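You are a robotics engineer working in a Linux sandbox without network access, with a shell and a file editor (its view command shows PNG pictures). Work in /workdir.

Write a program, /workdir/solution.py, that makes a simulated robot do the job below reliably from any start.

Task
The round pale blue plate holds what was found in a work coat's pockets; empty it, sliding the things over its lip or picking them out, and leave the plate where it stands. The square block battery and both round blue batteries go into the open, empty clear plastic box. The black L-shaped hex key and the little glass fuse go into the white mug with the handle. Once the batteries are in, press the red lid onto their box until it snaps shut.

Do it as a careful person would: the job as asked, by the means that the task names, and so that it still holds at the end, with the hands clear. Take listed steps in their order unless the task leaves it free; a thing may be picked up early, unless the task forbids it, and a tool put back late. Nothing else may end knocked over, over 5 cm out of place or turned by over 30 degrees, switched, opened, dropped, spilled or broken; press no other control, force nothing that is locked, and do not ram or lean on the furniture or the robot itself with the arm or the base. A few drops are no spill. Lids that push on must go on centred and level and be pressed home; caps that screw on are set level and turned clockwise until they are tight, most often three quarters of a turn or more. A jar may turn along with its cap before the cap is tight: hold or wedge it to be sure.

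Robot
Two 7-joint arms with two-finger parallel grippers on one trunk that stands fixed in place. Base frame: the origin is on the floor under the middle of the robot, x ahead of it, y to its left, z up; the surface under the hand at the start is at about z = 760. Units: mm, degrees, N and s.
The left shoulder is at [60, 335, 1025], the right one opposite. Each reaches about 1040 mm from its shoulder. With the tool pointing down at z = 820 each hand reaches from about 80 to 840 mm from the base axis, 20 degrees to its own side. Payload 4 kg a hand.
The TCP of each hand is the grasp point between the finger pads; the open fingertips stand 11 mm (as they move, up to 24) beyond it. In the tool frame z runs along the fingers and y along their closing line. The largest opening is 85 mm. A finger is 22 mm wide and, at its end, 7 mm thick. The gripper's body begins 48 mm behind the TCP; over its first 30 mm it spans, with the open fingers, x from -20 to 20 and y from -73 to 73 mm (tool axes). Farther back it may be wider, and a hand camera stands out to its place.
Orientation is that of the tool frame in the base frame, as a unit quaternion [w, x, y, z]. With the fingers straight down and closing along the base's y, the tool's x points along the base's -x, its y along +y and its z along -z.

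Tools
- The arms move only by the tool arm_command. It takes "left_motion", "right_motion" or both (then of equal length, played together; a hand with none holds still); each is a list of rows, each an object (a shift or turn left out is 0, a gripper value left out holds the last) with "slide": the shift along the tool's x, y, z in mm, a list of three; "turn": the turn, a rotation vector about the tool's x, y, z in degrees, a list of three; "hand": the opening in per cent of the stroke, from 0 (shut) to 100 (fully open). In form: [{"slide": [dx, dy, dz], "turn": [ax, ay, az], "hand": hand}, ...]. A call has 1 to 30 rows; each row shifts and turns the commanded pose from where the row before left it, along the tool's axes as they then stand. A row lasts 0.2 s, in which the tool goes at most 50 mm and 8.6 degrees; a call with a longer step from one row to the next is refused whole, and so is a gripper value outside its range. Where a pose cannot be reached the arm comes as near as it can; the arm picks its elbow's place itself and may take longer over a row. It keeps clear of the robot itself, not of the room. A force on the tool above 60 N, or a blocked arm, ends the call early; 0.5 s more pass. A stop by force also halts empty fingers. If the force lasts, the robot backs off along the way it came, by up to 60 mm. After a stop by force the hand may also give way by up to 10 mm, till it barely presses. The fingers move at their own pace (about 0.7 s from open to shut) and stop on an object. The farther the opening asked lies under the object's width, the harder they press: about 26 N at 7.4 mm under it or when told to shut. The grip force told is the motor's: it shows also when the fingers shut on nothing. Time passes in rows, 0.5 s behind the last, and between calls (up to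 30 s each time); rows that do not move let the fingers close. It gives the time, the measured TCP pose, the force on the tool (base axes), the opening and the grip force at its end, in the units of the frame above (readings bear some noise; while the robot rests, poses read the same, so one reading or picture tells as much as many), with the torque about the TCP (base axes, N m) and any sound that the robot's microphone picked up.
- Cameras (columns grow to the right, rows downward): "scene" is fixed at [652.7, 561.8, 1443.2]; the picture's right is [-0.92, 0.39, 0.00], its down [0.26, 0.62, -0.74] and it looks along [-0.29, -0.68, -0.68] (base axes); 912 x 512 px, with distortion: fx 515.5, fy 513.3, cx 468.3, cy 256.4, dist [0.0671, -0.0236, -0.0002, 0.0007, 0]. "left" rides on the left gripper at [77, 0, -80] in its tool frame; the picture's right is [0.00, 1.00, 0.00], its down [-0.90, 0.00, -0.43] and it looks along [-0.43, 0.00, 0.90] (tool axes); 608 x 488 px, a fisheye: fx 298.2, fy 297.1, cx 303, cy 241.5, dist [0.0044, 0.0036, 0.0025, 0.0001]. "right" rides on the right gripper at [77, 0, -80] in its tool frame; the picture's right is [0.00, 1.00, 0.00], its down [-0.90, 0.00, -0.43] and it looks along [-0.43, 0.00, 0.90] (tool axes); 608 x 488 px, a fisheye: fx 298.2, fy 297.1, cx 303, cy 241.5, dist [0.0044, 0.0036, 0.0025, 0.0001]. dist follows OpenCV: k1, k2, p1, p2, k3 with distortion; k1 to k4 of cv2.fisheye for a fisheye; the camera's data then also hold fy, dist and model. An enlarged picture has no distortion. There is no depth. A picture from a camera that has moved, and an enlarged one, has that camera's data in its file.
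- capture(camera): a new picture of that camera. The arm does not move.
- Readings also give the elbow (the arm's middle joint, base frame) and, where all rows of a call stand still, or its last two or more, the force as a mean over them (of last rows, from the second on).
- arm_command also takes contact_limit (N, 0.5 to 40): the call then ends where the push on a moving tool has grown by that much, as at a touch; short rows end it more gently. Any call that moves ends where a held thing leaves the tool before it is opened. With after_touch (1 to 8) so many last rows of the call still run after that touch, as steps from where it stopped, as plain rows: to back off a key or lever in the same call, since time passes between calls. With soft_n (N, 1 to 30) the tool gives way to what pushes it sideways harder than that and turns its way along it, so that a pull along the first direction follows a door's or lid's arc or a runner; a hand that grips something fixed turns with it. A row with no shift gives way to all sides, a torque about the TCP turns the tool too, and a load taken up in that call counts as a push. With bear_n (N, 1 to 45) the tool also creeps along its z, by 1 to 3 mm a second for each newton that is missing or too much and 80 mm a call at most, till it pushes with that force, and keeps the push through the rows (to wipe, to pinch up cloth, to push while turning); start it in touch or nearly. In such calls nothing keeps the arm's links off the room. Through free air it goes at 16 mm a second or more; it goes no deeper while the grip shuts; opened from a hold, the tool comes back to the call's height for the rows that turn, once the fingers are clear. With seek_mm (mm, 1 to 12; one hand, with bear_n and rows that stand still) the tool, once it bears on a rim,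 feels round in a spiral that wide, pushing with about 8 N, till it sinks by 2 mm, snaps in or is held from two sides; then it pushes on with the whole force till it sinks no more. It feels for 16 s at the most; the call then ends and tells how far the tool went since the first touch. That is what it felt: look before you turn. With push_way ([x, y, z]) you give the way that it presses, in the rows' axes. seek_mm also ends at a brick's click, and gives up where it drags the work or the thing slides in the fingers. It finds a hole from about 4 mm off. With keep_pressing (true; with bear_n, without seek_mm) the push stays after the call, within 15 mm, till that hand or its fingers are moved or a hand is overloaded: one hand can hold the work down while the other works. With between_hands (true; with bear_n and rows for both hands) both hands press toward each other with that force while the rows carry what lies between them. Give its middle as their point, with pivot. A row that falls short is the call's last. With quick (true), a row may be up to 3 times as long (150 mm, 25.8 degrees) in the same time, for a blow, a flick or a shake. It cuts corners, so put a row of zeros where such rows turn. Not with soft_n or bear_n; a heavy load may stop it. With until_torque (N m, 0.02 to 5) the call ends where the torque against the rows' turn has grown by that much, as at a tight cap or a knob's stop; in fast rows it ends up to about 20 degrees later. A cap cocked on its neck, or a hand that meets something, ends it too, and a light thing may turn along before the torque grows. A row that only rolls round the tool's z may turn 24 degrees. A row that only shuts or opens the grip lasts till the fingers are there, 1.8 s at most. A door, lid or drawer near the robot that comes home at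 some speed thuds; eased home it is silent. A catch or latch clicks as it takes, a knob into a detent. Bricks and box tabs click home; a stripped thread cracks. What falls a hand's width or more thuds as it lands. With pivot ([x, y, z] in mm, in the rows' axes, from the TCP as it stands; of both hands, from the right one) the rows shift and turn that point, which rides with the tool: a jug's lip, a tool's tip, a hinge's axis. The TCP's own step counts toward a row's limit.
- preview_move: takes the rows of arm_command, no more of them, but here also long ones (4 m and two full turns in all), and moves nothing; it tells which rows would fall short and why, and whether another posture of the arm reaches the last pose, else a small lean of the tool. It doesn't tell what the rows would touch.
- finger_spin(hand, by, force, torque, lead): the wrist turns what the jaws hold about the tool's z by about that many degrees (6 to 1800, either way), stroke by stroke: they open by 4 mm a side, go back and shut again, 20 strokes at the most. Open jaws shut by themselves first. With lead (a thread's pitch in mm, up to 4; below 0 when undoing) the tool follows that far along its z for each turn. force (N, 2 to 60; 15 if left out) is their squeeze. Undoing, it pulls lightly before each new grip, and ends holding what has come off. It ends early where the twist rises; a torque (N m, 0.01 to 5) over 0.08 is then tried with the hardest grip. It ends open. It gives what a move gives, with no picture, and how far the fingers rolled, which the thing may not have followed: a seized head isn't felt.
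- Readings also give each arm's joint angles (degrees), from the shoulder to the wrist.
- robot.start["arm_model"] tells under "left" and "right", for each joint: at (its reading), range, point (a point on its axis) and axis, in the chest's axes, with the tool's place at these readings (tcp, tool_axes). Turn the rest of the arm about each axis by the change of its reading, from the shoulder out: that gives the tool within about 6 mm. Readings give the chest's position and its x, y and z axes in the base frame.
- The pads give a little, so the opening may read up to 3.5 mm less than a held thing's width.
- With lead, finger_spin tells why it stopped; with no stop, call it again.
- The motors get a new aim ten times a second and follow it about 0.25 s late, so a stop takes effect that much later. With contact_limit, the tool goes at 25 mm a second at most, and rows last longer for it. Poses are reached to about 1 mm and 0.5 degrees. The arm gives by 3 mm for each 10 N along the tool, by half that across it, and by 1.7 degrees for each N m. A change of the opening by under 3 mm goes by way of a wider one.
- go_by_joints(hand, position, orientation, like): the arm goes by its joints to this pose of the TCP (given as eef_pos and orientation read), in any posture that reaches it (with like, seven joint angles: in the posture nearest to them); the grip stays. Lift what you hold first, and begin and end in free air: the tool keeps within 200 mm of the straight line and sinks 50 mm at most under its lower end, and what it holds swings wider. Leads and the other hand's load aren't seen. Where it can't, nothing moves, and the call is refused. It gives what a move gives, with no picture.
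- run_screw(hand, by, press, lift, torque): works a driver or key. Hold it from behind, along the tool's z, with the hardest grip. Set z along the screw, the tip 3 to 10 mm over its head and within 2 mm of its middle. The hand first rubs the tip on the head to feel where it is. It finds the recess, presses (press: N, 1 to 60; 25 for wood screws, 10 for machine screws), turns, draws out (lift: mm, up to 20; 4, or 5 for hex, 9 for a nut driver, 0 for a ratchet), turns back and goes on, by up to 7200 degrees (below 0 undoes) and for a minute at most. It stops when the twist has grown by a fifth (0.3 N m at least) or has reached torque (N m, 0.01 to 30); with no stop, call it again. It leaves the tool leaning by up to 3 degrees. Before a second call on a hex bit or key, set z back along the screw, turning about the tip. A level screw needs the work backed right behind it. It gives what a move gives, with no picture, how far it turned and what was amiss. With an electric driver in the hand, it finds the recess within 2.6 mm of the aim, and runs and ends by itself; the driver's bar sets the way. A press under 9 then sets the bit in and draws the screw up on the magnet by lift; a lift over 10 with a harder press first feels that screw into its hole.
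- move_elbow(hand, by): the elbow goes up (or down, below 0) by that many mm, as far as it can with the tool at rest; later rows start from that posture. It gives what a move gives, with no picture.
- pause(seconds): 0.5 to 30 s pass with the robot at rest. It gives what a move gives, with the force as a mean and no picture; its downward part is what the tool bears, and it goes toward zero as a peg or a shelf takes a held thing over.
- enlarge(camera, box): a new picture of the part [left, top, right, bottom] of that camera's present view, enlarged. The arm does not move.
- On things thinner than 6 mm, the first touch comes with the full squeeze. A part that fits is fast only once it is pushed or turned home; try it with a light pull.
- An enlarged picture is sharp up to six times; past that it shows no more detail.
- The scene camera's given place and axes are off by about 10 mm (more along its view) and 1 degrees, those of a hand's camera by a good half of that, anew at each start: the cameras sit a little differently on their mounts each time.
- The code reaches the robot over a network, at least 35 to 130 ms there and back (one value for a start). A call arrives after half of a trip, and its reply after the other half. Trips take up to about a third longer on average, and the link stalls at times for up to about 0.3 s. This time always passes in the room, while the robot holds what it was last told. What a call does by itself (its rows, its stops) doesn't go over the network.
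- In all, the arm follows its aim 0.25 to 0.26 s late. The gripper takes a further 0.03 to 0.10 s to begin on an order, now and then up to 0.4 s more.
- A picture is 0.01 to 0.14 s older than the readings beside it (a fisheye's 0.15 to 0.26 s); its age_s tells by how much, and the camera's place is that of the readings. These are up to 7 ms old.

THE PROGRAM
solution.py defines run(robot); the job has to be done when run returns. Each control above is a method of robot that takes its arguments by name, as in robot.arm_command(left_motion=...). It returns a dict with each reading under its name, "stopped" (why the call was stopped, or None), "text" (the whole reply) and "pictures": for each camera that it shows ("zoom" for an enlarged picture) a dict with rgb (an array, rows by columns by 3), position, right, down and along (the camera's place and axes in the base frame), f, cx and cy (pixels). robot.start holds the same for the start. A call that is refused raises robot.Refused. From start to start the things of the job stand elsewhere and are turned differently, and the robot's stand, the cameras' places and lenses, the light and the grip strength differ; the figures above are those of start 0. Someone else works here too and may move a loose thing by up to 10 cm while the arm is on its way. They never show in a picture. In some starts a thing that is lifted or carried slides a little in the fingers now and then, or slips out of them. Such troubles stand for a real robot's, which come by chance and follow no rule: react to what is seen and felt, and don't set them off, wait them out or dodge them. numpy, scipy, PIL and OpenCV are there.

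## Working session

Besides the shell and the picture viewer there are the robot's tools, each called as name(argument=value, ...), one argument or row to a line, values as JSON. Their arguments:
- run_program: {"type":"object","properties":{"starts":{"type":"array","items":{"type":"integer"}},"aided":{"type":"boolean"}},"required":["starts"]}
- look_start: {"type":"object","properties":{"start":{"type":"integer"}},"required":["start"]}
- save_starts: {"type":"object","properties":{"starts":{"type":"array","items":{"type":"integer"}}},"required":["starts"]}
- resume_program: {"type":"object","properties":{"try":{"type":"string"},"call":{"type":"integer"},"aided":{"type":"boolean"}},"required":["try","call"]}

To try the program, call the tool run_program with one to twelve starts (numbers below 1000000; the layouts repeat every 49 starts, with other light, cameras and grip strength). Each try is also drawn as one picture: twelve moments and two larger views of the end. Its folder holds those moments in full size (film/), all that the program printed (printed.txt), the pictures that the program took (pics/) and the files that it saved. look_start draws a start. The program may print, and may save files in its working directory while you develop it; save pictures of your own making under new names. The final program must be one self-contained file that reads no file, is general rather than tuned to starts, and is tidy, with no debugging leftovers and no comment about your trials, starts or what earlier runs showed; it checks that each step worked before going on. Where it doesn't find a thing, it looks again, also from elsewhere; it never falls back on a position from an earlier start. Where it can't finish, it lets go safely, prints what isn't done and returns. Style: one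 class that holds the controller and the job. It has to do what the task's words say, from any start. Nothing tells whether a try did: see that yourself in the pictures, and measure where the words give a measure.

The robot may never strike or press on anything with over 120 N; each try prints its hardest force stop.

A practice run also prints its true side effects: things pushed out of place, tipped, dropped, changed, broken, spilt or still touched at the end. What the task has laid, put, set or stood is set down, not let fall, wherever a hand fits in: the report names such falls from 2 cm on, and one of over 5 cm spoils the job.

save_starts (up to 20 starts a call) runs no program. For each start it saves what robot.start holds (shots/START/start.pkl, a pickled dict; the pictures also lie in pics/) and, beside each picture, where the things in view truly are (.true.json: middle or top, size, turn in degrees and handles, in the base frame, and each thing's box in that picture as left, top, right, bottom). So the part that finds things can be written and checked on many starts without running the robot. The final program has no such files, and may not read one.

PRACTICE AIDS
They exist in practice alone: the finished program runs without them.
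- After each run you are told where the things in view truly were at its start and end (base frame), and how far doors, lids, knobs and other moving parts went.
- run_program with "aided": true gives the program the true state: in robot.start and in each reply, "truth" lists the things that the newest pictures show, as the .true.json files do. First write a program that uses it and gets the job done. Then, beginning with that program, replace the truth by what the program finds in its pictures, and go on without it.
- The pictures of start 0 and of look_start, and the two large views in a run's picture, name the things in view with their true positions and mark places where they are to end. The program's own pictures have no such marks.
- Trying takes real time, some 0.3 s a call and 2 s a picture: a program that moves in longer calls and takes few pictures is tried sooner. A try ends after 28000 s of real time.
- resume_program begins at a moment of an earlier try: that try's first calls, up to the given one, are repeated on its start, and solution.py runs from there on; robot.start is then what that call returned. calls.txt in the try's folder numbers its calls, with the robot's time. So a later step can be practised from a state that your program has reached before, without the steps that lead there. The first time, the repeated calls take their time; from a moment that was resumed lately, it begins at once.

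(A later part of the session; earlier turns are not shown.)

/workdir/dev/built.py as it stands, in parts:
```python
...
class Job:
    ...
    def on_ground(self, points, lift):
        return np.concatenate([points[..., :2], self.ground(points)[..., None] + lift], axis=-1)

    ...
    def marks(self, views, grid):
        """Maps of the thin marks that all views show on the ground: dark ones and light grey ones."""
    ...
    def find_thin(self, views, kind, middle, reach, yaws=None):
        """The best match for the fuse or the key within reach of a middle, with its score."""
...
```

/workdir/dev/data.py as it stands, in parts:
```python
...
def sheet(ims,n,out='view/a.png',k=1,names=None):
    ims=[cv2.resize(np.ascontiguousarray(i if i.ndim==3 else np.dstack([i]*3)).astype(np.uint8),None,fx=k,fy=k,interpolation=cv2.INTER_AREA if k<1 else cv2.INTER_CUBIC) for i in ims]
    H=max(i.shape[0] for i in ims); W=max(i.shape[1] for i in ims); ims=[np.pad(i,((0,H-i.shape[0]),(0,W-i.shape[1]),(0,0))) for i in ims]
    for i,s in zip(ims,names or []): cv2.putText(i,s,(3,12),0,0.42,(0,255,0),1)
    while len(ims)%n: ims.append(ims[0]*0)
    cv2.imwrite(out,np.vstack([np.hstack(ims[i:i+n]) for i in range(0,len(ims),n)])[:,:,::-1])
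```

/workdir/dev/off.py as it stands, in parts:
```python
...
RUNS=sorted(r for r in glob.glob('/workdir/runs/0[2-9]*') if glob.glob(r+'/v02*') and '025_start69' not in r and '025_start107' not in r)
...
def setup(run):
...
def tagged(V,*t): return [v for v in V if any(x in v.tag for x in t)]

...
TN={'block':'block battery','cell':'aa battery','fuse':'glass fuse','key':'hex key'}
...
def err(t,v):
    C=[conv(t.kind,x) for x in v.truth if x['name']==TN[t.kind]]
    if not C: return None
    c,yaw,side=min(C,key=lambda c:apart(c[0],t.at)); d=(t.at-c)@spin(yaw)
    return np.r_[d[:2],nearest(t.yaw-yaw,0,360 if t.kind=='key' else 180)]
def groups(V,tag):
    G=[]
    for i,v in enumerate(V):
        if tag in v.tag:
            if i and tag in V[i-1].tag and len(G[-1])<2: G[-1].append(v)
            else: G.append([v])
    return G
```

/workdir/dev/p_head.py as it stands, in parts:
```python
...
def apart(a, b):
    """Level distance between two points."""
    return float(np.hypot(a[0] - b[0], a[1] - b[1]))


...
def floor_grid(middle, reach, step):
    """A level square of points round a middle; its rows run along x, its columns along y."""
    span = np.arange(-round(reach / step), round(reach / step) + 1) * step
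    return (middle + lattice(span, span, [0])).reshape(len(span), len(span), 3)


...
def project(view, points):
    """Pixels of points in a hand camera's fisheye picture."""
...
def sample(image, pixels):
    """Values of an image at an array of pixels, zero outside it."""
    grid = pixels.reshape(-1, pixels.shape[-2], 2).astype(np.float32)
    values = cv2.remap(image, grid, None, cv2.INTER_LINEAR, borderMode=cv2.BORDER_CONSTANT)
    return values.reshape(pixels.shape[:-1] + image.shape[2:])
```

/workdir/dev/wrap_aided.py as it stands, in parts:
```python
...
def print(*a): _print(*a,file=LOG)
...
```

```bash
cd /workdir/dev; cat p_job.py
```

```text
    # --------------------------------------------------------------- picking

    def ground(self, points):
        """Height of the plate, the box's floor or the table under the points."""
        radius = np.hypot(points[..., 0] - self.plate[0], points[..., 1] - self.plate[1])
        dish = PLATE.floor + PLATE.slope * np.maximum(0, radius - PLATE.flat)
        height = TABLE + np.where(radius < PLATE.radius, dish, 0)
        return np.where(self.in_box(points), self.box.at[2] - BOX.rim + BOX.floor, height)

    def in_box(self, points):
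        local = np.abs((points - self.box.at) @ spin(self.box.yaw))
        return (local[..., 0] < BOX.length / 2 - 12) & (local[..., 1] < BOX.width / 2 - 8)

    @staticmethod
    def body(thing):
        """Points that cover a thing's top."""
        length, width, height = thing.size
        if thing.kind == 'key':
            legs = [lattice(np.arange(0, length, 2.0), [-2.5, 2.5]),
                    lattice([length - 5, length], thing.side * np.arange(0, width - 2, 2.0))]
            flat = np.vstack(legs)
        else:
            flat = lattice(np.linspace(-length / 2, length / 2, 25), np.linspace(-width / 2, width / 2, 7))
        return thing.at + np.c_[flat, np.full(len(flat), height / 2)] @ spin(thing.yaw).T

    def grasps(self, hand, thing):
        """The ways to take a thing. Thin ones are pinched by the low corners of leaning fingers."""
        length, width, height = thing.size
        base = thing.at[2] - height / 2
        if thing.kind == 'key':
            ways = [(along, turn, pitch, height) for along in (14, 19) for turn, pitch in ((180, 20), (0, -20))]
        elif thing.kind == 'fuse':
            ways = [(along, turn, 20, width) for along in (0, -4, 4) for turn in (0, 180)]
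        elif height > 40:
            ways = [(0, turn, 0, width if turn % 180 == 0 else length) for turn in (0, 180, 90, 270)]
        else:
            ways = [(along, turn, 0, width) for along in (0, -7, 7, -13, 13) for turn in (0, 180)]
        for rank, (along, turn, pitch, across) in enumerate(ways):
            angles = (thing.yaw + turn, pitch)
            hang = 0.0 if pitch else max(1.7, height - 22)
            tips = at_height(thing.at + along * heading(thing.yaw), base + hang)
            place = tips + FINGER * abs(np.sin(np.radians(pitch))) * UP - TIP * attitude(*angles)[:, 2]
            yield SimpleNamespace(place=place, angles=angles, tips=tips, across=across, rank=rank, hang=hang,
                                  opening=across + (9.5 if pitch else 13 if height < 40 else 18))

    def trouble(self, hand, grasp, others):
        """How badly a grasp fits between the other things, on the plate's slope and into the reach."""
        frame, half = spin(grasp.angles[0]), grasp.opening / 2
        cost = 0.15 * grasp.rank + 0.5 * strain(hand, grasp.place, grasp.angles)
        cost += 0.004 * abs(nearest(grasp.angles[0] - 110 * SIDE[hand], 0))
        for other in others:
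            local = np.abs((self.body(other) - grasp.tips) @ frame)
            rise = other.at[2] + other.size[2] / 2 - grasp.tips[2]
            if rise > 0:
                spread = (22, half + 33) if rise > 35 else (FINGER, half + 8)
                gap = np.max(local[:, :2] - spread, axis=1).min()
                cost += 2 * np.clip(2.5 - gap, 0, 6)
        ends = lattice([-FINGER, 0, FINGER], [-half - 7, half + 7], [0])
        ends[:, 2] = np.sin(np.radians(-grasp.angles[1])) * ends[:, 0]
        ends = grasp.tips + ends @ frame.T - ends[:, 2].min() * UP
        cost += max(0.0, np.max(self.ground(ends) - ends[:, 2])) * (3 if grasp.angles[1] else 1)
        return cost + 4 * sum(np.linalg.norm(place - grasp.place) < 3 and abs(nearest(yaw - grasp.angles[0], 0)) < 15
                              for place, yaw in self.misses)

    def pick(self, hand, thing, others):
        """Take a thing, looking once more from just above it; gives the grasp, or None."""
        for _ in range(3):
            grasp = min(self.grasps(hand, thing), key=lambda way: self.trouble(hand, way, others))
            hover = grasp.place - 65 * attitude(*grasp.angles)[:, 2]
            self.travel(hand, hover, grasp.angles, opening=grasp.opening)
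            seen = self.find_again(self.look(hand), thing)
            if seen is None:
                return None
            steady = apart(seen.at, thing.at) < 4 and abs(seen.yaw - thing.yaw) < 8
            thing = seen
            if steady:
                break
        else:
            return None
        grasp = min(self.grasps(hand, thing), key=lambda way: np.linalg.norm(way.place - grasp.place)
                    + abs(nearest(way.angles[0] - grasp.angles[0], 0)))
        grasp.thing = thing
        thin = grasp.angles[1] != 0
        clear = thing.size[2] - grasp.hang + 4
        if (self.settle(hand, grasp.place + clear * UP, grasp.angles, step=20, contact_limit=8)
                and self.lower(hand, grasp.place[2], *((5, 2.5, 1) if thin else (0, 4, 3))) < (3 if thin else 6)):
            self.grip(hand, grasp.across - (4.5 if thing.kind == 'fuse' else 9))
            grasp.taken = self.place(hand), self.axes(hand)
            if self.holds(hand, grasp.across):
                self.shift(hand, 20 * UP, step=7)
        if self.holds(hand, grasp.across):
            return grasp
        self.misses.append((grasp.place, grasp.angles[0]))
        self.grip(hand, grasp.opening)
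        self.shift(hand, 60 * UP, step=15)
        return None

    def carry(self, hand, grasp, place, angles, height):
        """Travel with a thing in hand; tells whether it is still held."""
        self.travel(hand, place, angles, max(height, CLEAR))
        return self.still_held(hand, grasp)

    def still_held(self, hand, grasp):
        if self.holds(hand, grasp.across):
            return True
        self.lost_at = self.place(hand)
        return False

    # --------------------------------------------------------------- placing

    def aim_at_box(self, hand, grasp):
        """Bring the held thing beside the box's middle and see where the box stands now."""
        for _ in range(3):
            yaw = easy_yaw(hand, self.box.yaw + 90)
            place = at_height(self.box.at + 45 * heading(yaw), self.box.at[2] + 85)
            if not self.carry(hand, grasp, place, (yaw, 0), place[2] - 15):
                return None
            view = self.look(hand)
            before, found = self.box, self.update('box', hand, view)
            if found and apart(before.at, self.box.at) < 20 and abs(before.yaw - self.box.yaw) < 20:
                return view
        return None

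    def put_in_box(self, hand, grasp):
        """Set a battery down on a free part of the box's floor, the fingers closing along the box."""
        view = self.aim_at_box(hand, grasp)
        if view is None:
            return False
        along = heading(self.box.yaw)
        taken = [(thing.at - self.box.at) @ along for thing in self.find_in_box(view)]
        slots = (32, -32, 16, -16, 0) if grasp.thing.size[2] > 40 else (-30, -4, 22, 30, 8, -17)
        slot = max(slots, key=lambda slot: min([25.0] + [abs(slot - other) for other in taken]))
        angles = (nearest(self.box.yaw + 90, self.angles(hand)[0], 180), 0)
        middle = attitude(*angles) @ grasp.taken[1].T @ (grasp.thing.at - grasp.taken[0])
        floor = self.box.at[2] - BOX.rim + BOX.floor
        place = at_height(self.box.at + slot * along, floor + grasp.thing.size[2] / 2) - middle
        self.settle(hand, place + 66 * UP, angles, within=2)
        self.move(hand, place + 22 * UP, step=5, contact_limit=5)
        short = self.lower(hand, place[2], 12, 3, 2)
        if not self.still_held(hand, grasp) or short > 25:
            self.shift(hand, 70 * UP, step=20)
            return False
        self.grip(hand, grasp.across + 7)
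        self.shift(hand, 75 * UP, step=20)
        return True

    def aim_at_mug(self, hand, grasp, yaw):
        """Bring the held thing near the mug and see where the mug stands now."""
        for _ in range(3):
            poses = [(at_height(self.mug.at + 60 * heading(yaw), self.mug.at[2] + 75), (yaw, pitch))
                     for pitch in (grasp.angles[1], 10, 0, 30)]
            place, angles = min(poses, key=lambda pose: strain(hand, *pose))
            if not self.carry(hand, grasp, place, angles, place[2]):
                return None
            view = self.look(hand)
            before, found = self.mug, self.update('mug', hand, view)
            if found and apart(before.at, self.mug.at) < 20:
                return view
        return None

    def put_fuse_in_mug(self, hand, grasp):
        """Lower the fuse into the mug as far as the hand fits, and let it go there."""
        if self.aim_at_mug(hand, grasp, -90) is None:
            return False
        leans = [(yaw, pitch) for pitch in (0, 6, -6, 12, -12) for yaw in (-90, -135, -180)]
        angles = min(leans, key=lambda lean: strain(hand, self.mug.at - 22 * UP, lean))
        place = self.mug.at + 5 * attitude(*angles)[:, 2]
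        self.move(hand, place + 50 * UP, angles, step=25)
        self.settle(hand, place + 32 * UP, angles, within=1.5)
        self.move(hand, place - 5 * UP, step=5, contact_limit=4)
        short = self.lower(hand, self.mug.at[2] - 22, 3, 2.5, 2)
        if not self.still_held(hand, grasp) or short > 15:
            self.shift(hand, 70 * UP, step=20)
            return False
        self.shift(hand, 2 * UP)
        self.grip(hand, grasp.across + 3.5)
        self.shift(hand, 85 * UP, step=20)
        return True

    def put_key_in_mug(self, hand, grasp):
        """Turn the key bend down and stand it on the mug's floor."""
        lean = np.sign(grasp.angles[1])
        poses = [(yaw + (0 if lean > 0 else 180), -55 * lean)
                 for yaw in (-100, -120, -140, -80, -160)]
        angles = min(poses, key=lambda pose: strain(hand, self.mug.at + 100 * UP, pose)
                     + strain(hand, self.mug.at, pose))
        view = self.aim_at_mug(hand, grasp, angles[0])
        if view is None:
            return False
        key = self.key_in_hand(view[0], grasp) @ attitude(*angles).T
        middle = (key.min(axis=0) + key.max(axis=0)) / 2
        place = at_height(self.mug.at - middle, self.mug.at[2] - MUG.rim + MUG.floor - key[:, 2].min())
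        self.shift(hand, 45 * UP)
        if not self.carry(hand, grasp, place + 115 * UP, angles, place[2] + 115):
            return False
        self.settle(hand, place + 98 * UP, angles, within=1.5)
        self.move(hand, place + 15 * UP, step=5, contact_limit=4)
        short = self.lower(hand, place[2], 8, 3, 2)
        if not self.still_held(hand, grasp) or short > 25:
            self.shift(hand, 110 * UP, step=20)
            return False
        self.grip(hand, 14)
        self.shift(hand, 20 * UP - 40 * self.axes(hand)[:, 2], step=10)
        self.shift(hand, 90 * UP, step=30)
        return True

    def stow(self, hand, kind, put):
        """Move one thing of a kind to its place, trying again after a miss or a slip."""
        for _ in range(7):
            thing, others = self.locate(hand, kind)
            if thing is None:
                return False
            grasp = self.pick(hand, thing, others)
            for _ in range(3):
                if grasp is None or not self.still_held(hand, grasp):
                    break
                if put(hand, grasp):
                    self.lost_at = None
                    return True
        return False

    # ------------------------------------------------------------------- lid

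    def lid_grasp(self, hand):
        """The pinch on the middle of a long side's border that is easiest to reach."""
        ways = []
        for turn in (0, 180):
            inward = heading(self.lid.yaw + turn - 90)
            tips = self.lid.at - (LID.width - LID.border) / 2 * inward - (LID.top - LID.recess) * UP
            for flip in (0, 180):
                for pitch in (20, 25, 30, 35, 40, 45):
                    angles = (self.lid.yaw + flip, pitch)
                    axes = attitude(*angles)
                    corner = (TIP - 0.8) * axes[:, 2] - FINGER * axes[:, 0]
                    place = tips - corner + 4 * heading(angles[0])
                    cost = strain(hand, place, angles) + strain(hand, place + 110 * UP, angles)
                    cost += 0.1 * pitch + 0.02 * abs(nearest(angles[0] - 90, 0)) + 0.02 * place[0]
                    ways.append(SimpleNamespace(place=place, angles=angles, across=LID.border, cost=cost))
        return min(ways, key=lambda way: way.cost)

    def pick_lid(self, hand):
        """Pinch the lid's border with the fingers just off the recess, so that it does not tip."""
        for _ in range(3):
            grasp = self.lid_grasp(hand)
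            self.travel(hand, grasp.place - 75 * attitude(*grasp.angles)[:, 2], grasp.angles, opening=30)
            before, found = self.lid, self.update('lid', hand, self.look(hand))
            if found and apart(before.at, self.lid.at) < 10 and abs(before.yaw - self.lid.yaw) < 10:
                break
        else:
            return None
        grasp = self.lid_grasp(hand)
        self.settle(hand, grasp.place + 8 * UP, grasp.angles, step=20, contact_limit=8)
        short = self.lower(hand, grasp.place[2], 5, 2)
        self.settle(hand, grasp.place + (short + 1) * UP, within=0.45)
        self.grip(hand, 8)
        if self.holds(hand, grasp.across):
            self.grip(hand, 0)
            place, axes = self.place(hand), self.axes(hand)
            grasp.lid = axes.T @ (self.lid.at - place), axes.T @ spin(self.lid.yaw)
            self.shift(hand, 20 * UP, step=5)
        if self.holds(hand, grasp.across):
            return grasp
        self.grip(hand, 24)
        self.shift(hand, 60 * UP, step=15)
        return None

    def lid_over_box(self, hand, grasp, gap):
        """Tool pose that has the held lid level over the box, its skirt `gap` above the rim."""
        middle, frame = grasp.lid
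        poses = []
        for turn in (0, 180):
            axes = spin(self.box.yaw + turn) @ frame.T
            angles = angles_of(axes)
            poses.append((self.box.at + (gap + LID.top - LID.skirt) * UP - axes @ middle, angles))
        return min(poses, key=lambda pose: strain(hand, *pose) + 0.1 * abs(nearest(pose[1][0] - 85, 0)))

    def lay_lid(self, hand, grasp):
        """Carry the lid to the box, see both once more, and set it down on the rim."""
        for _ in range(3):
            place, angles = self.lid_over_box(hand, grasp, 40)
            outward = attitude(*angles) @ grasp.lid[0] * [1, 1, 0]
            beside = place + 2.2 * outward + 60 * heading(angles[0])
            if not self.carry(hand, grasp, beside, angles, beside[2] + 5):
                return False
            view = self.look(hand)
            grasp.lid = self.lid_in_hand(view[0], grasp.lid)
            before, found = self.box, self.update('box', hand, view)
            if found and apart(before.at, self.box.at) < 20 and abs(before.yaw - self.box.yaw) < 20:
                break
        else:
            return False
        place, angles = self.lid_over_box(hand, grasp, 0)
        self.move(hand, place + 30 * UP, angles, step=25)
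        self.settle(hand, place + 13 * UP, angles, within=0.6)
        self.lower(hand, place[2], 6, 3, 2)
        if not self.still_held(hand, grasp):
            return False
        self.shift(hand, 0.8 * UP)
        self.grip(hand, 17)
        self.shift(hand, 30 * UP, step=10)
        return True

    def press_lid(self, hand):
        """Press on the lid's middle, feeling round for its seat if it lies high, until it snaps."""
        seat = self.box.at[2] + LID.seated + TIP
        for _ in range(3):
            angles = (easy_yaw(hand, self.box.yaw), 0)
            self.travel(hand, at_height(self.box.at, seat + 75) + 30 * heading(angles[0]), angles, opening=0)
            lid = self.lid_on_box(self.look(hand))
            if lid is None:
                return False
            self.move(hand, at_height(lid.at, seat + 22), step=20)
            if self.lower(hand, seat + 18, 22, 2.5, 2) + 18 > 1.5:
                self.call('arm_command', **{hand + '_motion': [{}] * 3}, bear_n=12, seek_mm=7)
            if self.place(hand)[2] < seat + 1.5:
                self.call('arm_command', **{hand + '_motion': [{}] * 8}, bear_n=30)
            home = abs(self.place(hand)[2] - seat) < 2.5
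            self.shift(hand, 40 * UP, step=15)
            if home and self.snapped:
                return True
        return False

    def close_box(self, hand):
        for _ in range(5):
            grasp = self.pick_lid(hand)
            if grasp is not None and self.lay_lid(hand, grasp) and self.press_lid(hand):
                return True
        return False

    # ------------------------------------------------------------------- job

    def run(self):
        self.find_plate()
        self.survey_bench()
        self.find_targets()
        self.park('right')
        for kind in ('cell', 'cell', 'block'):
            print(kind, self.stow('left', kind, self.put_in_box))
        self.park('left')
        print('fuse', self.stow('right', 'fuse', self.put_fuse_in_mug))
        print('key', self.stow('right', 'key', self.put_key_in_mug))
        self.look_at('right', self.mug.at, 170, -90, (0, -15), STROKE)
        self.park('right')
        print('lid', self.close_box('left'))
        self.park('left')
```

```bash
cd /workdir/dev; cat wrap_aided.py off.py t1.py t5.py t6.py; ls /workdir; nproc; free -g
```

```text
import pickle,sys,inspect
np.set_printoptions(precision=1,suppress=True,linewidth=200)
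TN={'block':'block battery','cell':'aa battery','fuse':'glass fuse','key':'hex key','box':'food box','mug':'mug','lid':'lid'}
LOG=open('log.txt','w',buffering=1)
_print=print
def print(*a): _print(*a,file=LOG)
def fk(hand,j):
    s=SIDE[hand]; R=spin(-s*j[0],j[1]); p=np.array([60,335*s,1025.])+420.8*R[:,2]
    R=R@spin(s*j[2],j[3]); p=p+314.3*R[:,2]; R=R@spin(s*j[4],j[5])@spin(s*j[6]+180); return p+WRIST*R[:,2]
class Log(Job):
    n=0; truth=None
    def call(self,control,**a):
        if control=='go_by_joints':
            h=a['hand']; j=np.array(self.reading[h+'_joint angles']); n=np.array(a['like']); P=np.array([fk(h,j+(n-j)*t) for t in np.linspace(0,1,11)])
            print('   swing like',n.round(),'sink',(min(P[0,2],P[-1,2])-P[:,2].min()).round(),'off',np.linalg.norm(P-np.linspace(P[0],P[-1],11),axis=1).max().round())
        try: r=Job.call(self,control,**a)
        except self.robot.Refused as e: print('REFUSED',control,str(e)[:300]); raise
        if r.get('truth'): self.truth=r['truth']; self.known.update({x['name']:x for x in r['truth']})
        if control not in('pause','capture','enlarge'):
            h=a.get('hand') or ('left' if 'left_motion' in a else 'right')
            who=[f.function for f in inspect.stack(0)[1:7] if f.function not in('move_hands','move','call','shift','travel')][:2]
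            heard=[l for l in r['text'].splitlines() if l.startswith('heard') or 'short' in l or 'out of reach' in l]; heard=[l[:140] for l in heard]
            print('  %5.1f %s %-28s'%(r['time_s'],h[0],'<'.join(who)),self.place(h),self.angles(h).round(),'w',self.width(h),'g',r[h+'_gripper_force'],'Fz',r[h+'_wrist_force'][2],'J',np.array(r[h+'_joint angles']).astype(int),'E',int(r[h+'_elbow'][2]),(r['stopped'] or '').split('): ')[-1][:45],*heard)
        return r
    def view_of(self,hand,picture):
        v=Job.view_of(self,hand,picture); st=[f.function for f in inspect.stack(0)[1:7] if f.function not in('look','<listcomp>','look_at','view_of')]
        v.tag='%02d_%s_%s'%(self.n,st[0],hand[0]); self.n+=1
        d={k:x for k,x in vars(v).items()}; d['truth']=self.truth; d['known']=dict(self.known); d['mount']=self.mount[hand].copy(); d['rgb']=cv2.imencode('.png',v.rgb[:,:,::-1])[1]
        pickle.dump(d,open('v%s.pkl'%v.tag,'wb')); return v
    def __init__(self,robot):
        Job.__init__(self,robot); self.truth=robot.start.get('truth'); self.known={x['name']:x for x in self.truth or []}
class Aided(Log):
    def conv(self,kind,x):
        c=np.array(x['centre'],float); yaw=x.get('yaw',0); lo,hi=x['foot_top_z']
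        if kind=='box': return SimpleNamespace(at=at_height(c,826.6),yaw=nearest(yaw,self.box.yaw if self.box else 90,180))
        if kind=='lid': return SimpleNamespace(at=at_height(c,hi),yaw=nearest(yaw,self.lid.yaw if self.lid else 90,180))
        if kind=='mug': return SimpleNamespace(at=at_height(c-17*heading(yaw),855),yaw=0)
        size={'cell':CELL,'fuse':FUSE,'key':KEY,'block':(26,18,48) if hi-lo>40 else (48,26,18) if hi-lo<22 else (48,18,26)}[kind]
        t=SimpleNamespace(kind=kind,at=c,yaw=yaw,size=size,side=1 if x.get('tilt',0)<90 else -1)
        if kind=='key': t.at=c-47.5*heading(yaw)-t.side*15.3*heading(yaw+90)
        if abs(self.ground(t.at)+size[2]/2-c[2])<2.5: t.at[2]=self.ground(t.at)+size[2]/2
        return t
    def things(self): return [self.conv(k,x) for k in NAMES for x in self.truth if x['name']==TN[k]]
    def inside(self,t): return (apart(t.at,self.box.at)<60 and t.kind in('cell','block')) or apart(t.at,self.mug.at)<50
    def find_plate(self):
        for h in SIDE: self.view_of(h,self.robot.start['pictures'][h])
        self.plate=at_height(np.array(self.known['block battery']['centre'])-[31.5,-35,0],TABLE)
    def calibrate(self,*a): pass
    def find_targets(self):
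        for k in('box','mug','lid'):
            if TN[k] in self.known: setattr(self,k,self.conv(k,self.known[TN[k]]))
        if self.lid is None: self.lid=SimpleNamespace(at=self.plate+[213,-82,27],yaw=90)
    def update(self,k,hand,view):
        t=self.conv(k,self.known[TN[k]])
        if apart(t.at,getattr(self,k).at)>5: print('MOVED',k,getattr(self,k),t)
        setattr(self,k,t); return True
    def locate(self,hand,kind):
        for yaw,aside in ((90,(0,-50)),(90,(45,25)))[:2 if kind in('fuse','cell') else 1]:
            self.look_at(hand,self.plate,210,SIDE[hand]*yaw,(aside[0],aside[1]*SIDE[hand]*-1),STROKE)
        if self.lost_at is not None: self.look_at(hand,at_height(self.lost_at,TABLE),260,SIDE[hand]*90,opening=STROKE)
        T=self.things(); c=[t for t in T if t.kind==kind and not self.inside(t)]
        print('LOCATE',kind,[(t.kind,t.at-self.plate,t.yaw) for t in T])
        if not c: return None,None
        t=min(c,key=lambda t:min(self.trouble(hand,g,[o for o in T if o is not t]) for g in self.grasps(hand,t)))
        return t,[o for o in T if o is not t]
    def find_again(self,views,thing):
        c=[t for t in self.things() if t.kind==thing.kind and apart(t.at,thing.at)<15]
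        if not c: print('MOVED',thing); return None
        t=c[0]
        if t.kind!='key': t.yaw=nearest(t.yaw,thing.yaw,180)
        return t
    def find_in_box(self,view): return [t for t in self.things() if apart(t.at,self.box.at)<80 and t.at[2]<815]
    def key_in_hand(self,view,grasp):
        p,R=grasp.taken; k=(self.body(grasp.thing)-2.5*UP-p)@R
        print('KEY in hand',self.known['hex key'],'expected',(lambda q:(q.min(0)+q.max(0))/2)(k@self.axes('right').T+self.place('right'))); return k
    def lid_in_hand(self,view,lid):
        print('LID in hand',self.known['lid'],'expected',self.place('left')+self.axes('left')@lid[0]-8.5*UP); return lid
    def lid_on_box(self,view):
        print('LID on box',self.known['lid'],self.known['food box']); t=self.conv('lid',self.known['lid'])
        return t if apart(t.at,self.box.at)<25 else None
def run(robot):
    Aided(robot).run()
"""offline harness"""
import sys,os,time,glob,pickle; sys.path.insert(0,'/workdir/dev')
from data import *
PARTS=['p_head','p_vis','p_move','p_see0','p_see1','p_see2','p_job']
src=''.join(open(f'/workdir/dev/{p}.py').read() for p in PARTS if os.path.exists(f'/workdir/dev/{p}.py'))
open('/workdir/dev/built.py','w').write(src)
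from built import *
np.set_printoptions(precision=1,suppress=True,linewidth=200)
RUNS=sorted(r for r in glob.glob('/workdir/runs/0[2-9]*') if glob.glob(r+'/v02*') and '025_start69' not in r and '025_start107' not in r)
def job(): return Job(SimpleNamespace(start={}))
def true_plate(V):
    for v in V:
        if 'plate' in v.known: return at_height(v.known['plate']['centre'],TABLE)
    return at_height(np.array(V[0].known['block battery']['centre'])-[31.5,-35,0],TABLE)
def setup(run):
    V=views(run); J=job(); J.plate=true_plate(V); c=run+'/mount.pkl'
    for v in V: J.correct(v,np.zeros(6)); v.free=unhidden(v)
    J.survey=[v for v in V if 'survey' in v.tag]
    if os.path.exists(c): J.mount=pickle.load(open(c,'rb'))
    else:
        for h,s in (('left',[40,230,0]),('right',[10,-150,0])):
            t=time.time(); J.calibrate(h,[v for v in J.survey if v.hand==h],J.plate+s)
            print(run[-12:],h,J.mount[h].round(2).tolist(),len(J.last_misses),np.median(abs(J.last_misses)).round(2),round(time.time()-t,1))
        pickle.dump(J.mount,open(c,'wb'))
    for v in V: J.correct(v,J.mount[v.hand]); v.free=unhidden(v)
    T=next(v.known['food box'] for v in V if 'food box' in v.known); J.box=SimpleNamespace(at=at_height(T['centre'],826.6),yaw=T['yaw'])
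    T=next(v.known['mug'] for v in V if 'mug' in v.known); J.mug=SimpleNamespace(at=at_height(T['centre'],855)-17*heading(T['yaw']),yaw=0)
    for h in SIDE: J.balance(h,[v for v in J.survey if v.hand==h])
    for v in V: v.tones=tones(v,J.tint[v.hand])
    return J,V
def tagged(V,*t): return [v for v in V if any(x in v.tag for x in t)]

def truth(v,name):
    c=[x for x in v.truth if x['name']==name]; return c[0] if c else v.known.get(name)
def draw(v,shape,at,axes,im=None,col=(0,255,0)):
    im=v.rgb.copy() if im is None else im
    for p in project(v,silhouette(shape,at,axes,v.place)[0]): cv2.circle(im,tuple(np.rint(p).astype(int)),1,col,-1)
    return im
TN={'block':'block battery','cell':'aa battery','fuse':'glass fuse','key':'hex key'}
def conv(kind,x):
    c=np.array(x['centre'],float); yaw=x['yaw']; side=1 if x.get('tilt',0)<90 else -1
    if kind=='key': c=c-side*15.5*heading(yaw+90)
    return c,yaw,side
def err(t,v):
    C=[conv(t.kind,x) for x in v.truth if x['name']==TN[t.kind]]
    if not C: return None
    c,yaw,side=min(C,key=lambda c:apart(c[0],t.at)); d=(t.at-c)@spin(yaw)
    return np.r_[d[:2],nearest(t.yaw-yaw,0,360 if t.kind=='key' else 180)]
def groups(V,tag):
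    G=[]
    for i,v in enumerate(V):
        if tag in v.tag:
            if i and tag in V[i-1].tag and len(G[-1])<2: G[-1].append(v)
            else: G.append([v])
    return G
from off import *
LEVEL=[20,20,.01,.01,.01,20]
for r in RUNS:
    J,V=setup(r); o=[r[-8:]]
    t=time.time()
    for kind,name,z,mid,reach,yaws in (('plate','plate',788,[450,0],300,[0]),('box','food box',826.6,J.plate[:2]+[60,270],230,range(0,180,3)),('mug','mug',855,J.plate[:2]+[0,-250],230,[0]),('lid','lid',787,J.plate[:2]+[150,0],300,range(0,180,3))):
        S=J.survey if kind in('lid','plate') else [v for v in J.survey if v.hand==('left' if kind=='box' else 'right')]
        sh=OUTLINES[kind]; at,yaw=scan_outline(S,sh,np.r_[mid,z],reach,yaws)
        at,ax,q=fit_outline(S,sh,at,spin(yaw),[20,20,3,.01,.01,20])
        T=V[-1].known.get(name) if kind=='plate' else next((v.known[name] for v in V if name in v.known),None)
        if T is None: T={'centre':J.plate,'yaw':0}
        c=np.array(T['centre'],float)-(17*heading(T['yaw']) if kind=='mug' else 0)
        o+=[kind,(at-at_height(c,z)),'%.1f'%(nearest(np.degrees(np.arctan2(ax[1,0],ax[0,0]))-T['yaw'],0,180)*(kind in('box','lid'))),'%.2f'%q,'|']
    print(*o,'%.1f'%(time.time()-t))
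from off import *
from collections import defaultdict
S=defaultdict(list); T=defaultdict(list)
for r in RUNS[int(sys.argv[1])::int(sys.argv[2])]:
    J,V=setup(r)
    for tag in('locate','pick_','aim_at_box'):
      for G in groups(V,tag):
        v=G[0]
        if 'lid' in v.tag: continue
        mid=J.box.at if 'box' in tag else J.plate
        t0=time.time(); F=J.find_batteries(G,mid,75 if 'box' in tag else 110); T['bat'].append(time.time()-t0)
        if 'box' in tag: F=[t for t in F if J.in_box(t.at)]
        want=sorted(k for k in('block','cell') for x in v.truth if x['name']==TN[k] and apart(x['centre'],mid)<100 and x['centre'][2]<800)
        if sorted(t.kind for t in F)!=want: print(r[-8:],v.tag,want,[(t.size[2],(t.at-mid)[:2],round(t.score)) for t in F])
        for t in F:
            e=err(t,v)
            if e is not None: S[t.kind,tag,t.size].append(np.r_[e,t.score])
        if 'box' in tag: continue
        for k in('fuse','key'):
            if k=='key' and v.hand=='left' and v.tag[:2]>'18': continue
            t0=time.time(); t=J.find_thin(G,k,mid,105); T[k].append(time.time()-t0)
            there=any(x['name']==TN[k] and apart(x['centre'],mid)<100 for x in v.truth); e=err(t,v)
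            if there and np.hypot(*e[:2])<12: S[k,tag,v.hand].append(np.r_[e,t.score])
            else: S[k,'FALSE' if there else 'absent',tag,v.hand].append(np.r_[0,0,0,t.score])
np.set_printoptions(precision=2)
for k in sorted(S,key=str): A=np.array(S[k]); print(k,len(A),'mean',A.mean(0),'min',A.min(0),'max',A.max(0))
print({k:np.mean(x).round(2) for k,x in T.items()})
from off import *
ims=[]
for r in RUNS[1:5:3]:
    J,V=setup(r)
    for G in (groups(V,'locate_l')[0],groups(V,'pick_l')[0],groups(V,'locate_r')[0]):
        g=J.on_ground(floor_grid(J.plate,125,1.0),3); M=J.ridges(G,g); v=G[0]; px=project(v,g)
        ims+=[sample(v.rgb,px),np.clip(sample(v.tones['violet'],px)*500,0,255),M['key']*255,M['fuse']*255]
sheet(ims,8,'../view/a.png',.95)
dev
dev_old1
pics
runs
shots
solution.py
start0
view
2
               total        used        free      shared  buff/cache   available
Mem:               3           0           3           0           0           3
Swap:              0           0           0
```

```bash
cd /workdir; cat dev/data.py; ls runs; ls runs/027*|head -60; df -h /workdir | tail -1
```

```text
import pickle,glob,cv2,numpy as np,os
from types import SimpleNamespace
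def load(f):
    d=pickle.load(open(f,'rb')); d['rgb']=np.ascontiguousarray(cv2.imdecode(d['rgb'],1)[:,:,::-1]); v=SimpleNamespace(**d); v.run=f.split('/')[-2]; return v
def views(run,pat='*'): return [load(f) for f in sorted(glob.glob(f'{run}/v[0-9]*_{pat}.pkl'),key=lambda f:int(os.path.basename(f)[1:].split('_')[0]))]
def sheet(ims,n,out='view/a.png',k=1,names=None):
    ims=[cv2.resize(np.ascontiguousarray(i if i.ndim==3 else np.dstack([i]*3)).astype(np.uint8),None,fx=k,fy=k,interpolation=cv2.INTER_AREA if k<1 else cv2.INTER_CUBIC) for i in ims]
    H=max(i.shape[0] for i in ims); W=max(i.shape[1] for i in ims); ims=[np.pad(i,((0,H-i.shape[0]),(0,W-i.shape[1]),(0,0))) for i in ims]
    for i,s in zip(ims,names or []): cv2.putText(i,s,(3,12),0,0.42,(0,255,0),1)
    while len(ims)%n: ims.append(ims[0]*0)
    cv2.imwrite(out,np.vstack([np.hstack(ims[i:i+n]) for i in range(0,len(ims),n)])[:,:,::-1])
003_start0
004_start0
005_start0
006_start0
007_start0
008_start0
009_start0
010_start0
011_start0
012_start0
013_start0
014_start0
015_start0
016_start0
017_start0
018_start0
019_start0
020_start0
021_start0
022_start0
023_start3
024_start12
024_start16
024_start4
024_start8
025_start107
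025_start120
025_start133
025_start57
025_start59
025_start69
025_start76
025_start82
027_start107
027_start69
runs/027_start107:
calls.txt
film
film.png
log.txt
mount.pkl
pics
printed.txt
solution.py
v00_find_plate_l.pkl
v01_find_plate_r.pkl
v02_survey_bench_l.pkl
v03_survey_bench_r.pkl
v04_survey_bench_l.pkl
v05_survey_bench_r.pkl
v06_survey_bench_l.pkl
v07_survey_bench_r.pkl
v08_survey_bench_l.pkl
v09_survey_bench_r.pkl
v10_survey_bench_l.pkl
v11_survey_bench_r.pkl
v12_survey_bench_l.pkl
v13_survey_bench_r.pkl
v14_survey_bench_l.pkl
v15_survey_bench_r.pkl
v16_locate_l.pkl
v17_locate_l.pkl
v18_pick_l.pkl
v19_aim_at_box_l.pkl
v20_locate_l.pkl
v21_locate_l.pkl
v22_pick_l.pkl
v23_aim_at_box_l.pkl
v24_locate_l.pkl
v25_pick_l.pkl
v26_aim_at_box_l.pkl
v27_locate_r.pkl
v28_locate_r.pkl
v29_pick_r.pkl
v30_aim_at_mug_r.pkl
v31_locate_r.pkl
v32_pick_r.pkl
v33_aim_at_mug_r.pkl
v34_run_r.pkl
v35_pick_lid_l.pkl
v36_lay_lid_l.pkl
v37_press_lid_l.pkl

runs/027_start69:
calls.txt
film
film.png
log.txt
mount.pkl
pics
printed.txt
solution.py
v00_find_plate_l.pkl
v01_find_plate_r.pkl
v02_survey_bench_l.pkl
/dev/vda        252G  2.6G   79G   4% /
```

View /workdir/start0/pics/000_scene.png

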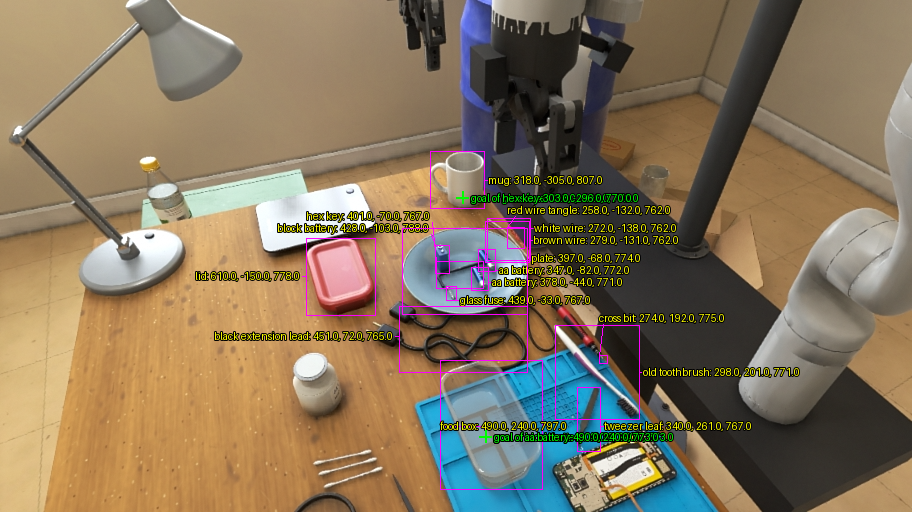

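```bash
cd /workdir/dev; cat > t7.py <<'EOF'
from off import *
ims=[];names=[]
for r in RUNS:
    J,V=setup(r)
    for G in groups(V,'locate_r')+groups(V,'locate_l')[:1]:
        v=G[0]; mid=J.plate
        there=any(x['name']==TN['fuse'] and apart(x['centre'],mid)<100 for x in v.truth)
        t=J.find_thin(G,'fuse',mid,105); e=err(t,v)
        ok=there and np.hypot(*e[:2])<12
        print(r[-8:],v.tag,len(G),there,ok,'%.2f'%t.score,(t.at-mid)[:2])
        if not ok and t.score>0.4 and len(ims)<24:
            g=J.on_ground(floor_grid(J.plate,125,1.0),3); M=J.marks(G,g); im=sample(v.rgb,project(v,g)).copy()
            c=(t.at-g[0,0])[:2][::-1]; cv2.circle(im,tuple(c.astype(int)),20,(255,0,0),1)
            ims+=[im,M['key']*255,M['fuse']*255]; names+=[r[-8:]+v.tag,'','%.2f'%t.score]
sheet(ims,6,'../view/a.png',1,names)
EOF
time python t7.py
```

```text
3_start3 27_locate_r 2 True True 0.70 [41.4 34.6]
3_start3 31_locate_r 1 False False 0.51 [-55.3  29.1]
3_start3 16_locate_l 2 True True 0.65 [41.9 35.5]
_start12 27_locate_r 2 True True 0.66 [42.  34.5]
_start12 31_locate_r 1 False False 0.33 [-54.4  27.7]
_start12 16_locate_l 2 True True 0.67 [41.7 35.5]
_start16 27_locate_r 2 True True 0.73 [41.1 36.5]
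_start16 31_locate_r 1 False False 0.54 [-54.6  30.5]
_start16 16_locate_l 2 True True 0.71 [42.  36.3]
4_start4 27_locate_r 2 True True 0.67 [41.4 33.9]
4_start4 31_locate_r 1 False False 0.55 [-57.   25.8]
4_start4 16_locate_l 2 True True 0.66 [41.4 33.9]
4_start8 27_locate_r 2 True True 0.68 [41.4 35.5]
4_start8 31_locate_r 1 False False 0.57 [-57.8  24.5]
4_start8 16_locate_l 2 True True 0.73 [41.3 35.5]
start120 27_locate_r 2 True True 0.69 [42.3 36.5]
start120 31_locate_r 1 False False 0.51 [-53.4  31.6]
start120 16_locate_l 2 True True 0.65 [42.3 36.4]
start133 27_locate_r 2 True True 0.71 [42.5 35.5]
start133 31_locate_r 1 False False 0.64 [-53.1  31.8]
start133 16_locate_l 2 True True 0.71 [41.5 35.5]
_start57 27_locate_r 2 True True 0.76 [42.  36.1]
_start57 31_locate_r 1 False False 0.59 [-55.2  30.1]
_start57 16_locate_l 2 True True 0.69 [42.4 35.5]
_start59 27_locate_r 2 True True 0.70 [41.  34.2]
_start59 31_locate_r 1 False False 0.51 [-57.5  25.3]
_start59 16_locate_l 2 True True 0.73 [41.  34.2]
_start76 27_locate_r 2 True True 0.72 [42.  34.5]
_start76 31_locate_r 1 False False 0.50 [-57.4  21.2]
_start76 16_locate_l 2 True True 0.71 [41.6 35.1]
_start82 27_locate_r 2 True True 0.67 [42.6 33.5]
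_start82 31_locate_r 1 False False 0.51 [-52.9  29.2]
_start82 16_locate_l 2 True True 0.72 [41.7 34.5]
start107 27_locate_r 2 True True 0.72 [41.9 34.5]
start107 31_locate_r 1 False False 0.52 [-56.4  26.8]
start107 16_locate_l 2 True True 0.69 [42.  34.3]
_start69 27_locate_r 2 True True 0.73 [42.1 35.5]
_start69 31_locate_r 1 False False 0.51 [-57.   24.2]
_start69 16_locate_l 2 True True 0.68 [41.6 34.6]
real	0m29.274s
user	0m28.697s
sys	0m0.664s
```

View /workdir/view/a.png

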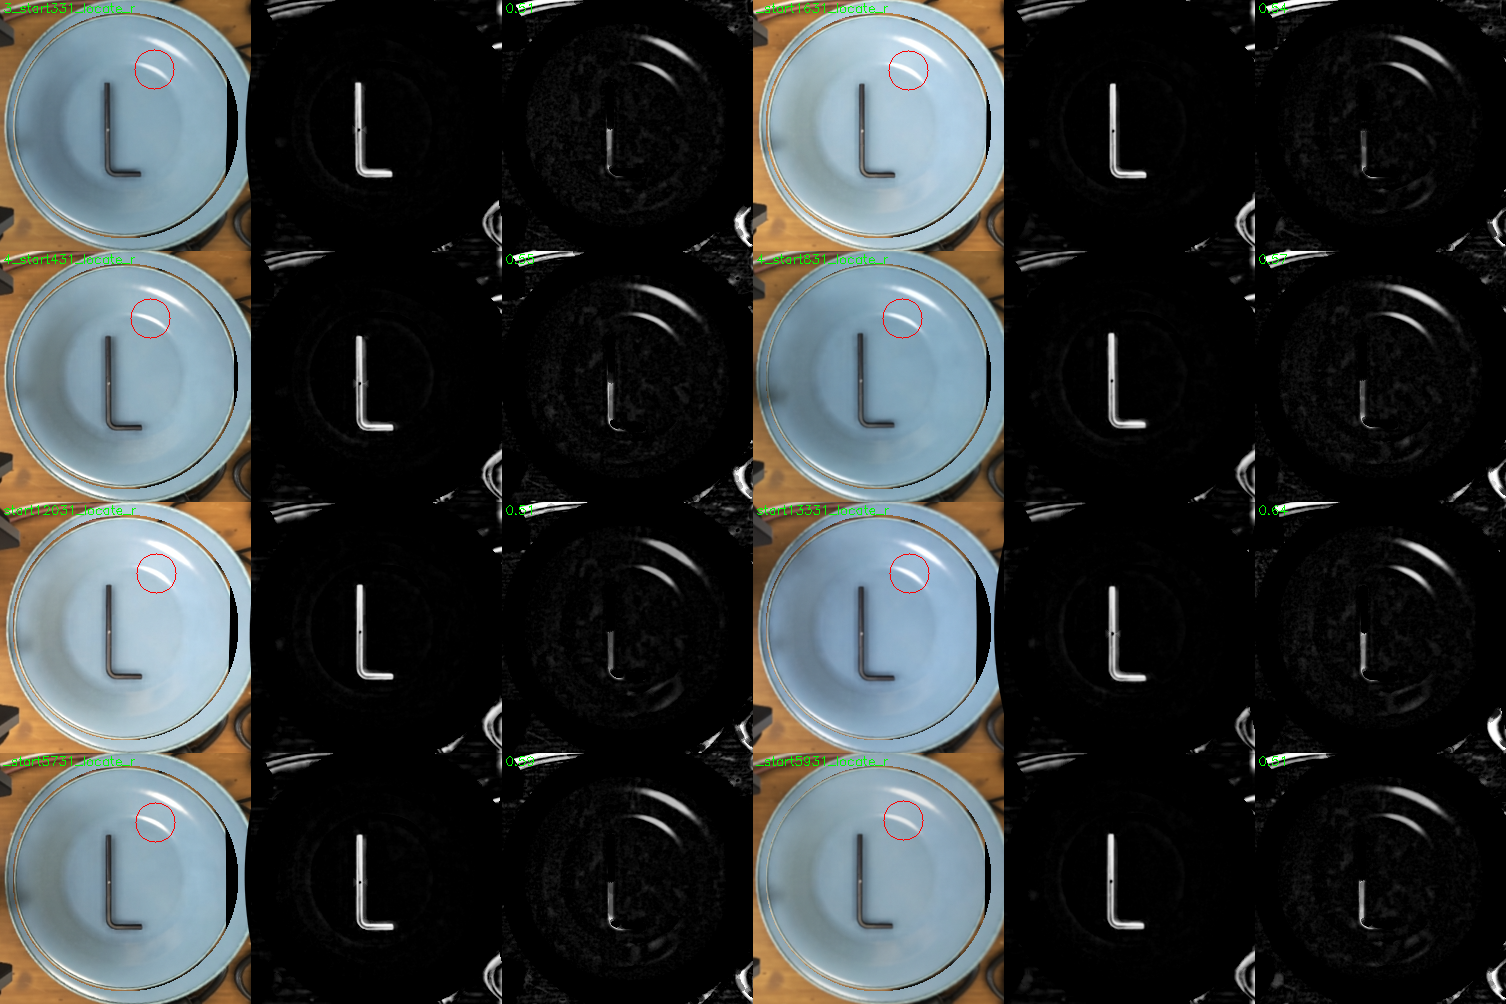

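```bash
cd /workdir/dev; cat > t8.py <<'EOF'
from off import *
ims=[];names=[]
for r in [RUNS[1],RUNS[7],RUNS[11]]:
    J,V=setup(r)
    for v in tagged(V,'aim_at_mug')[-1:]+tagged(V,'run_r','lay_lid')[:2]:
        ims.append(v.rgb); names.append(r[-8:]+v.tag)
sheet(ims,3,'../view/a.png',.9,names)
EOF
time python t8.py
```

```text
real	0m5.419s
user	0m5.065s
sys	0m0.533s
```

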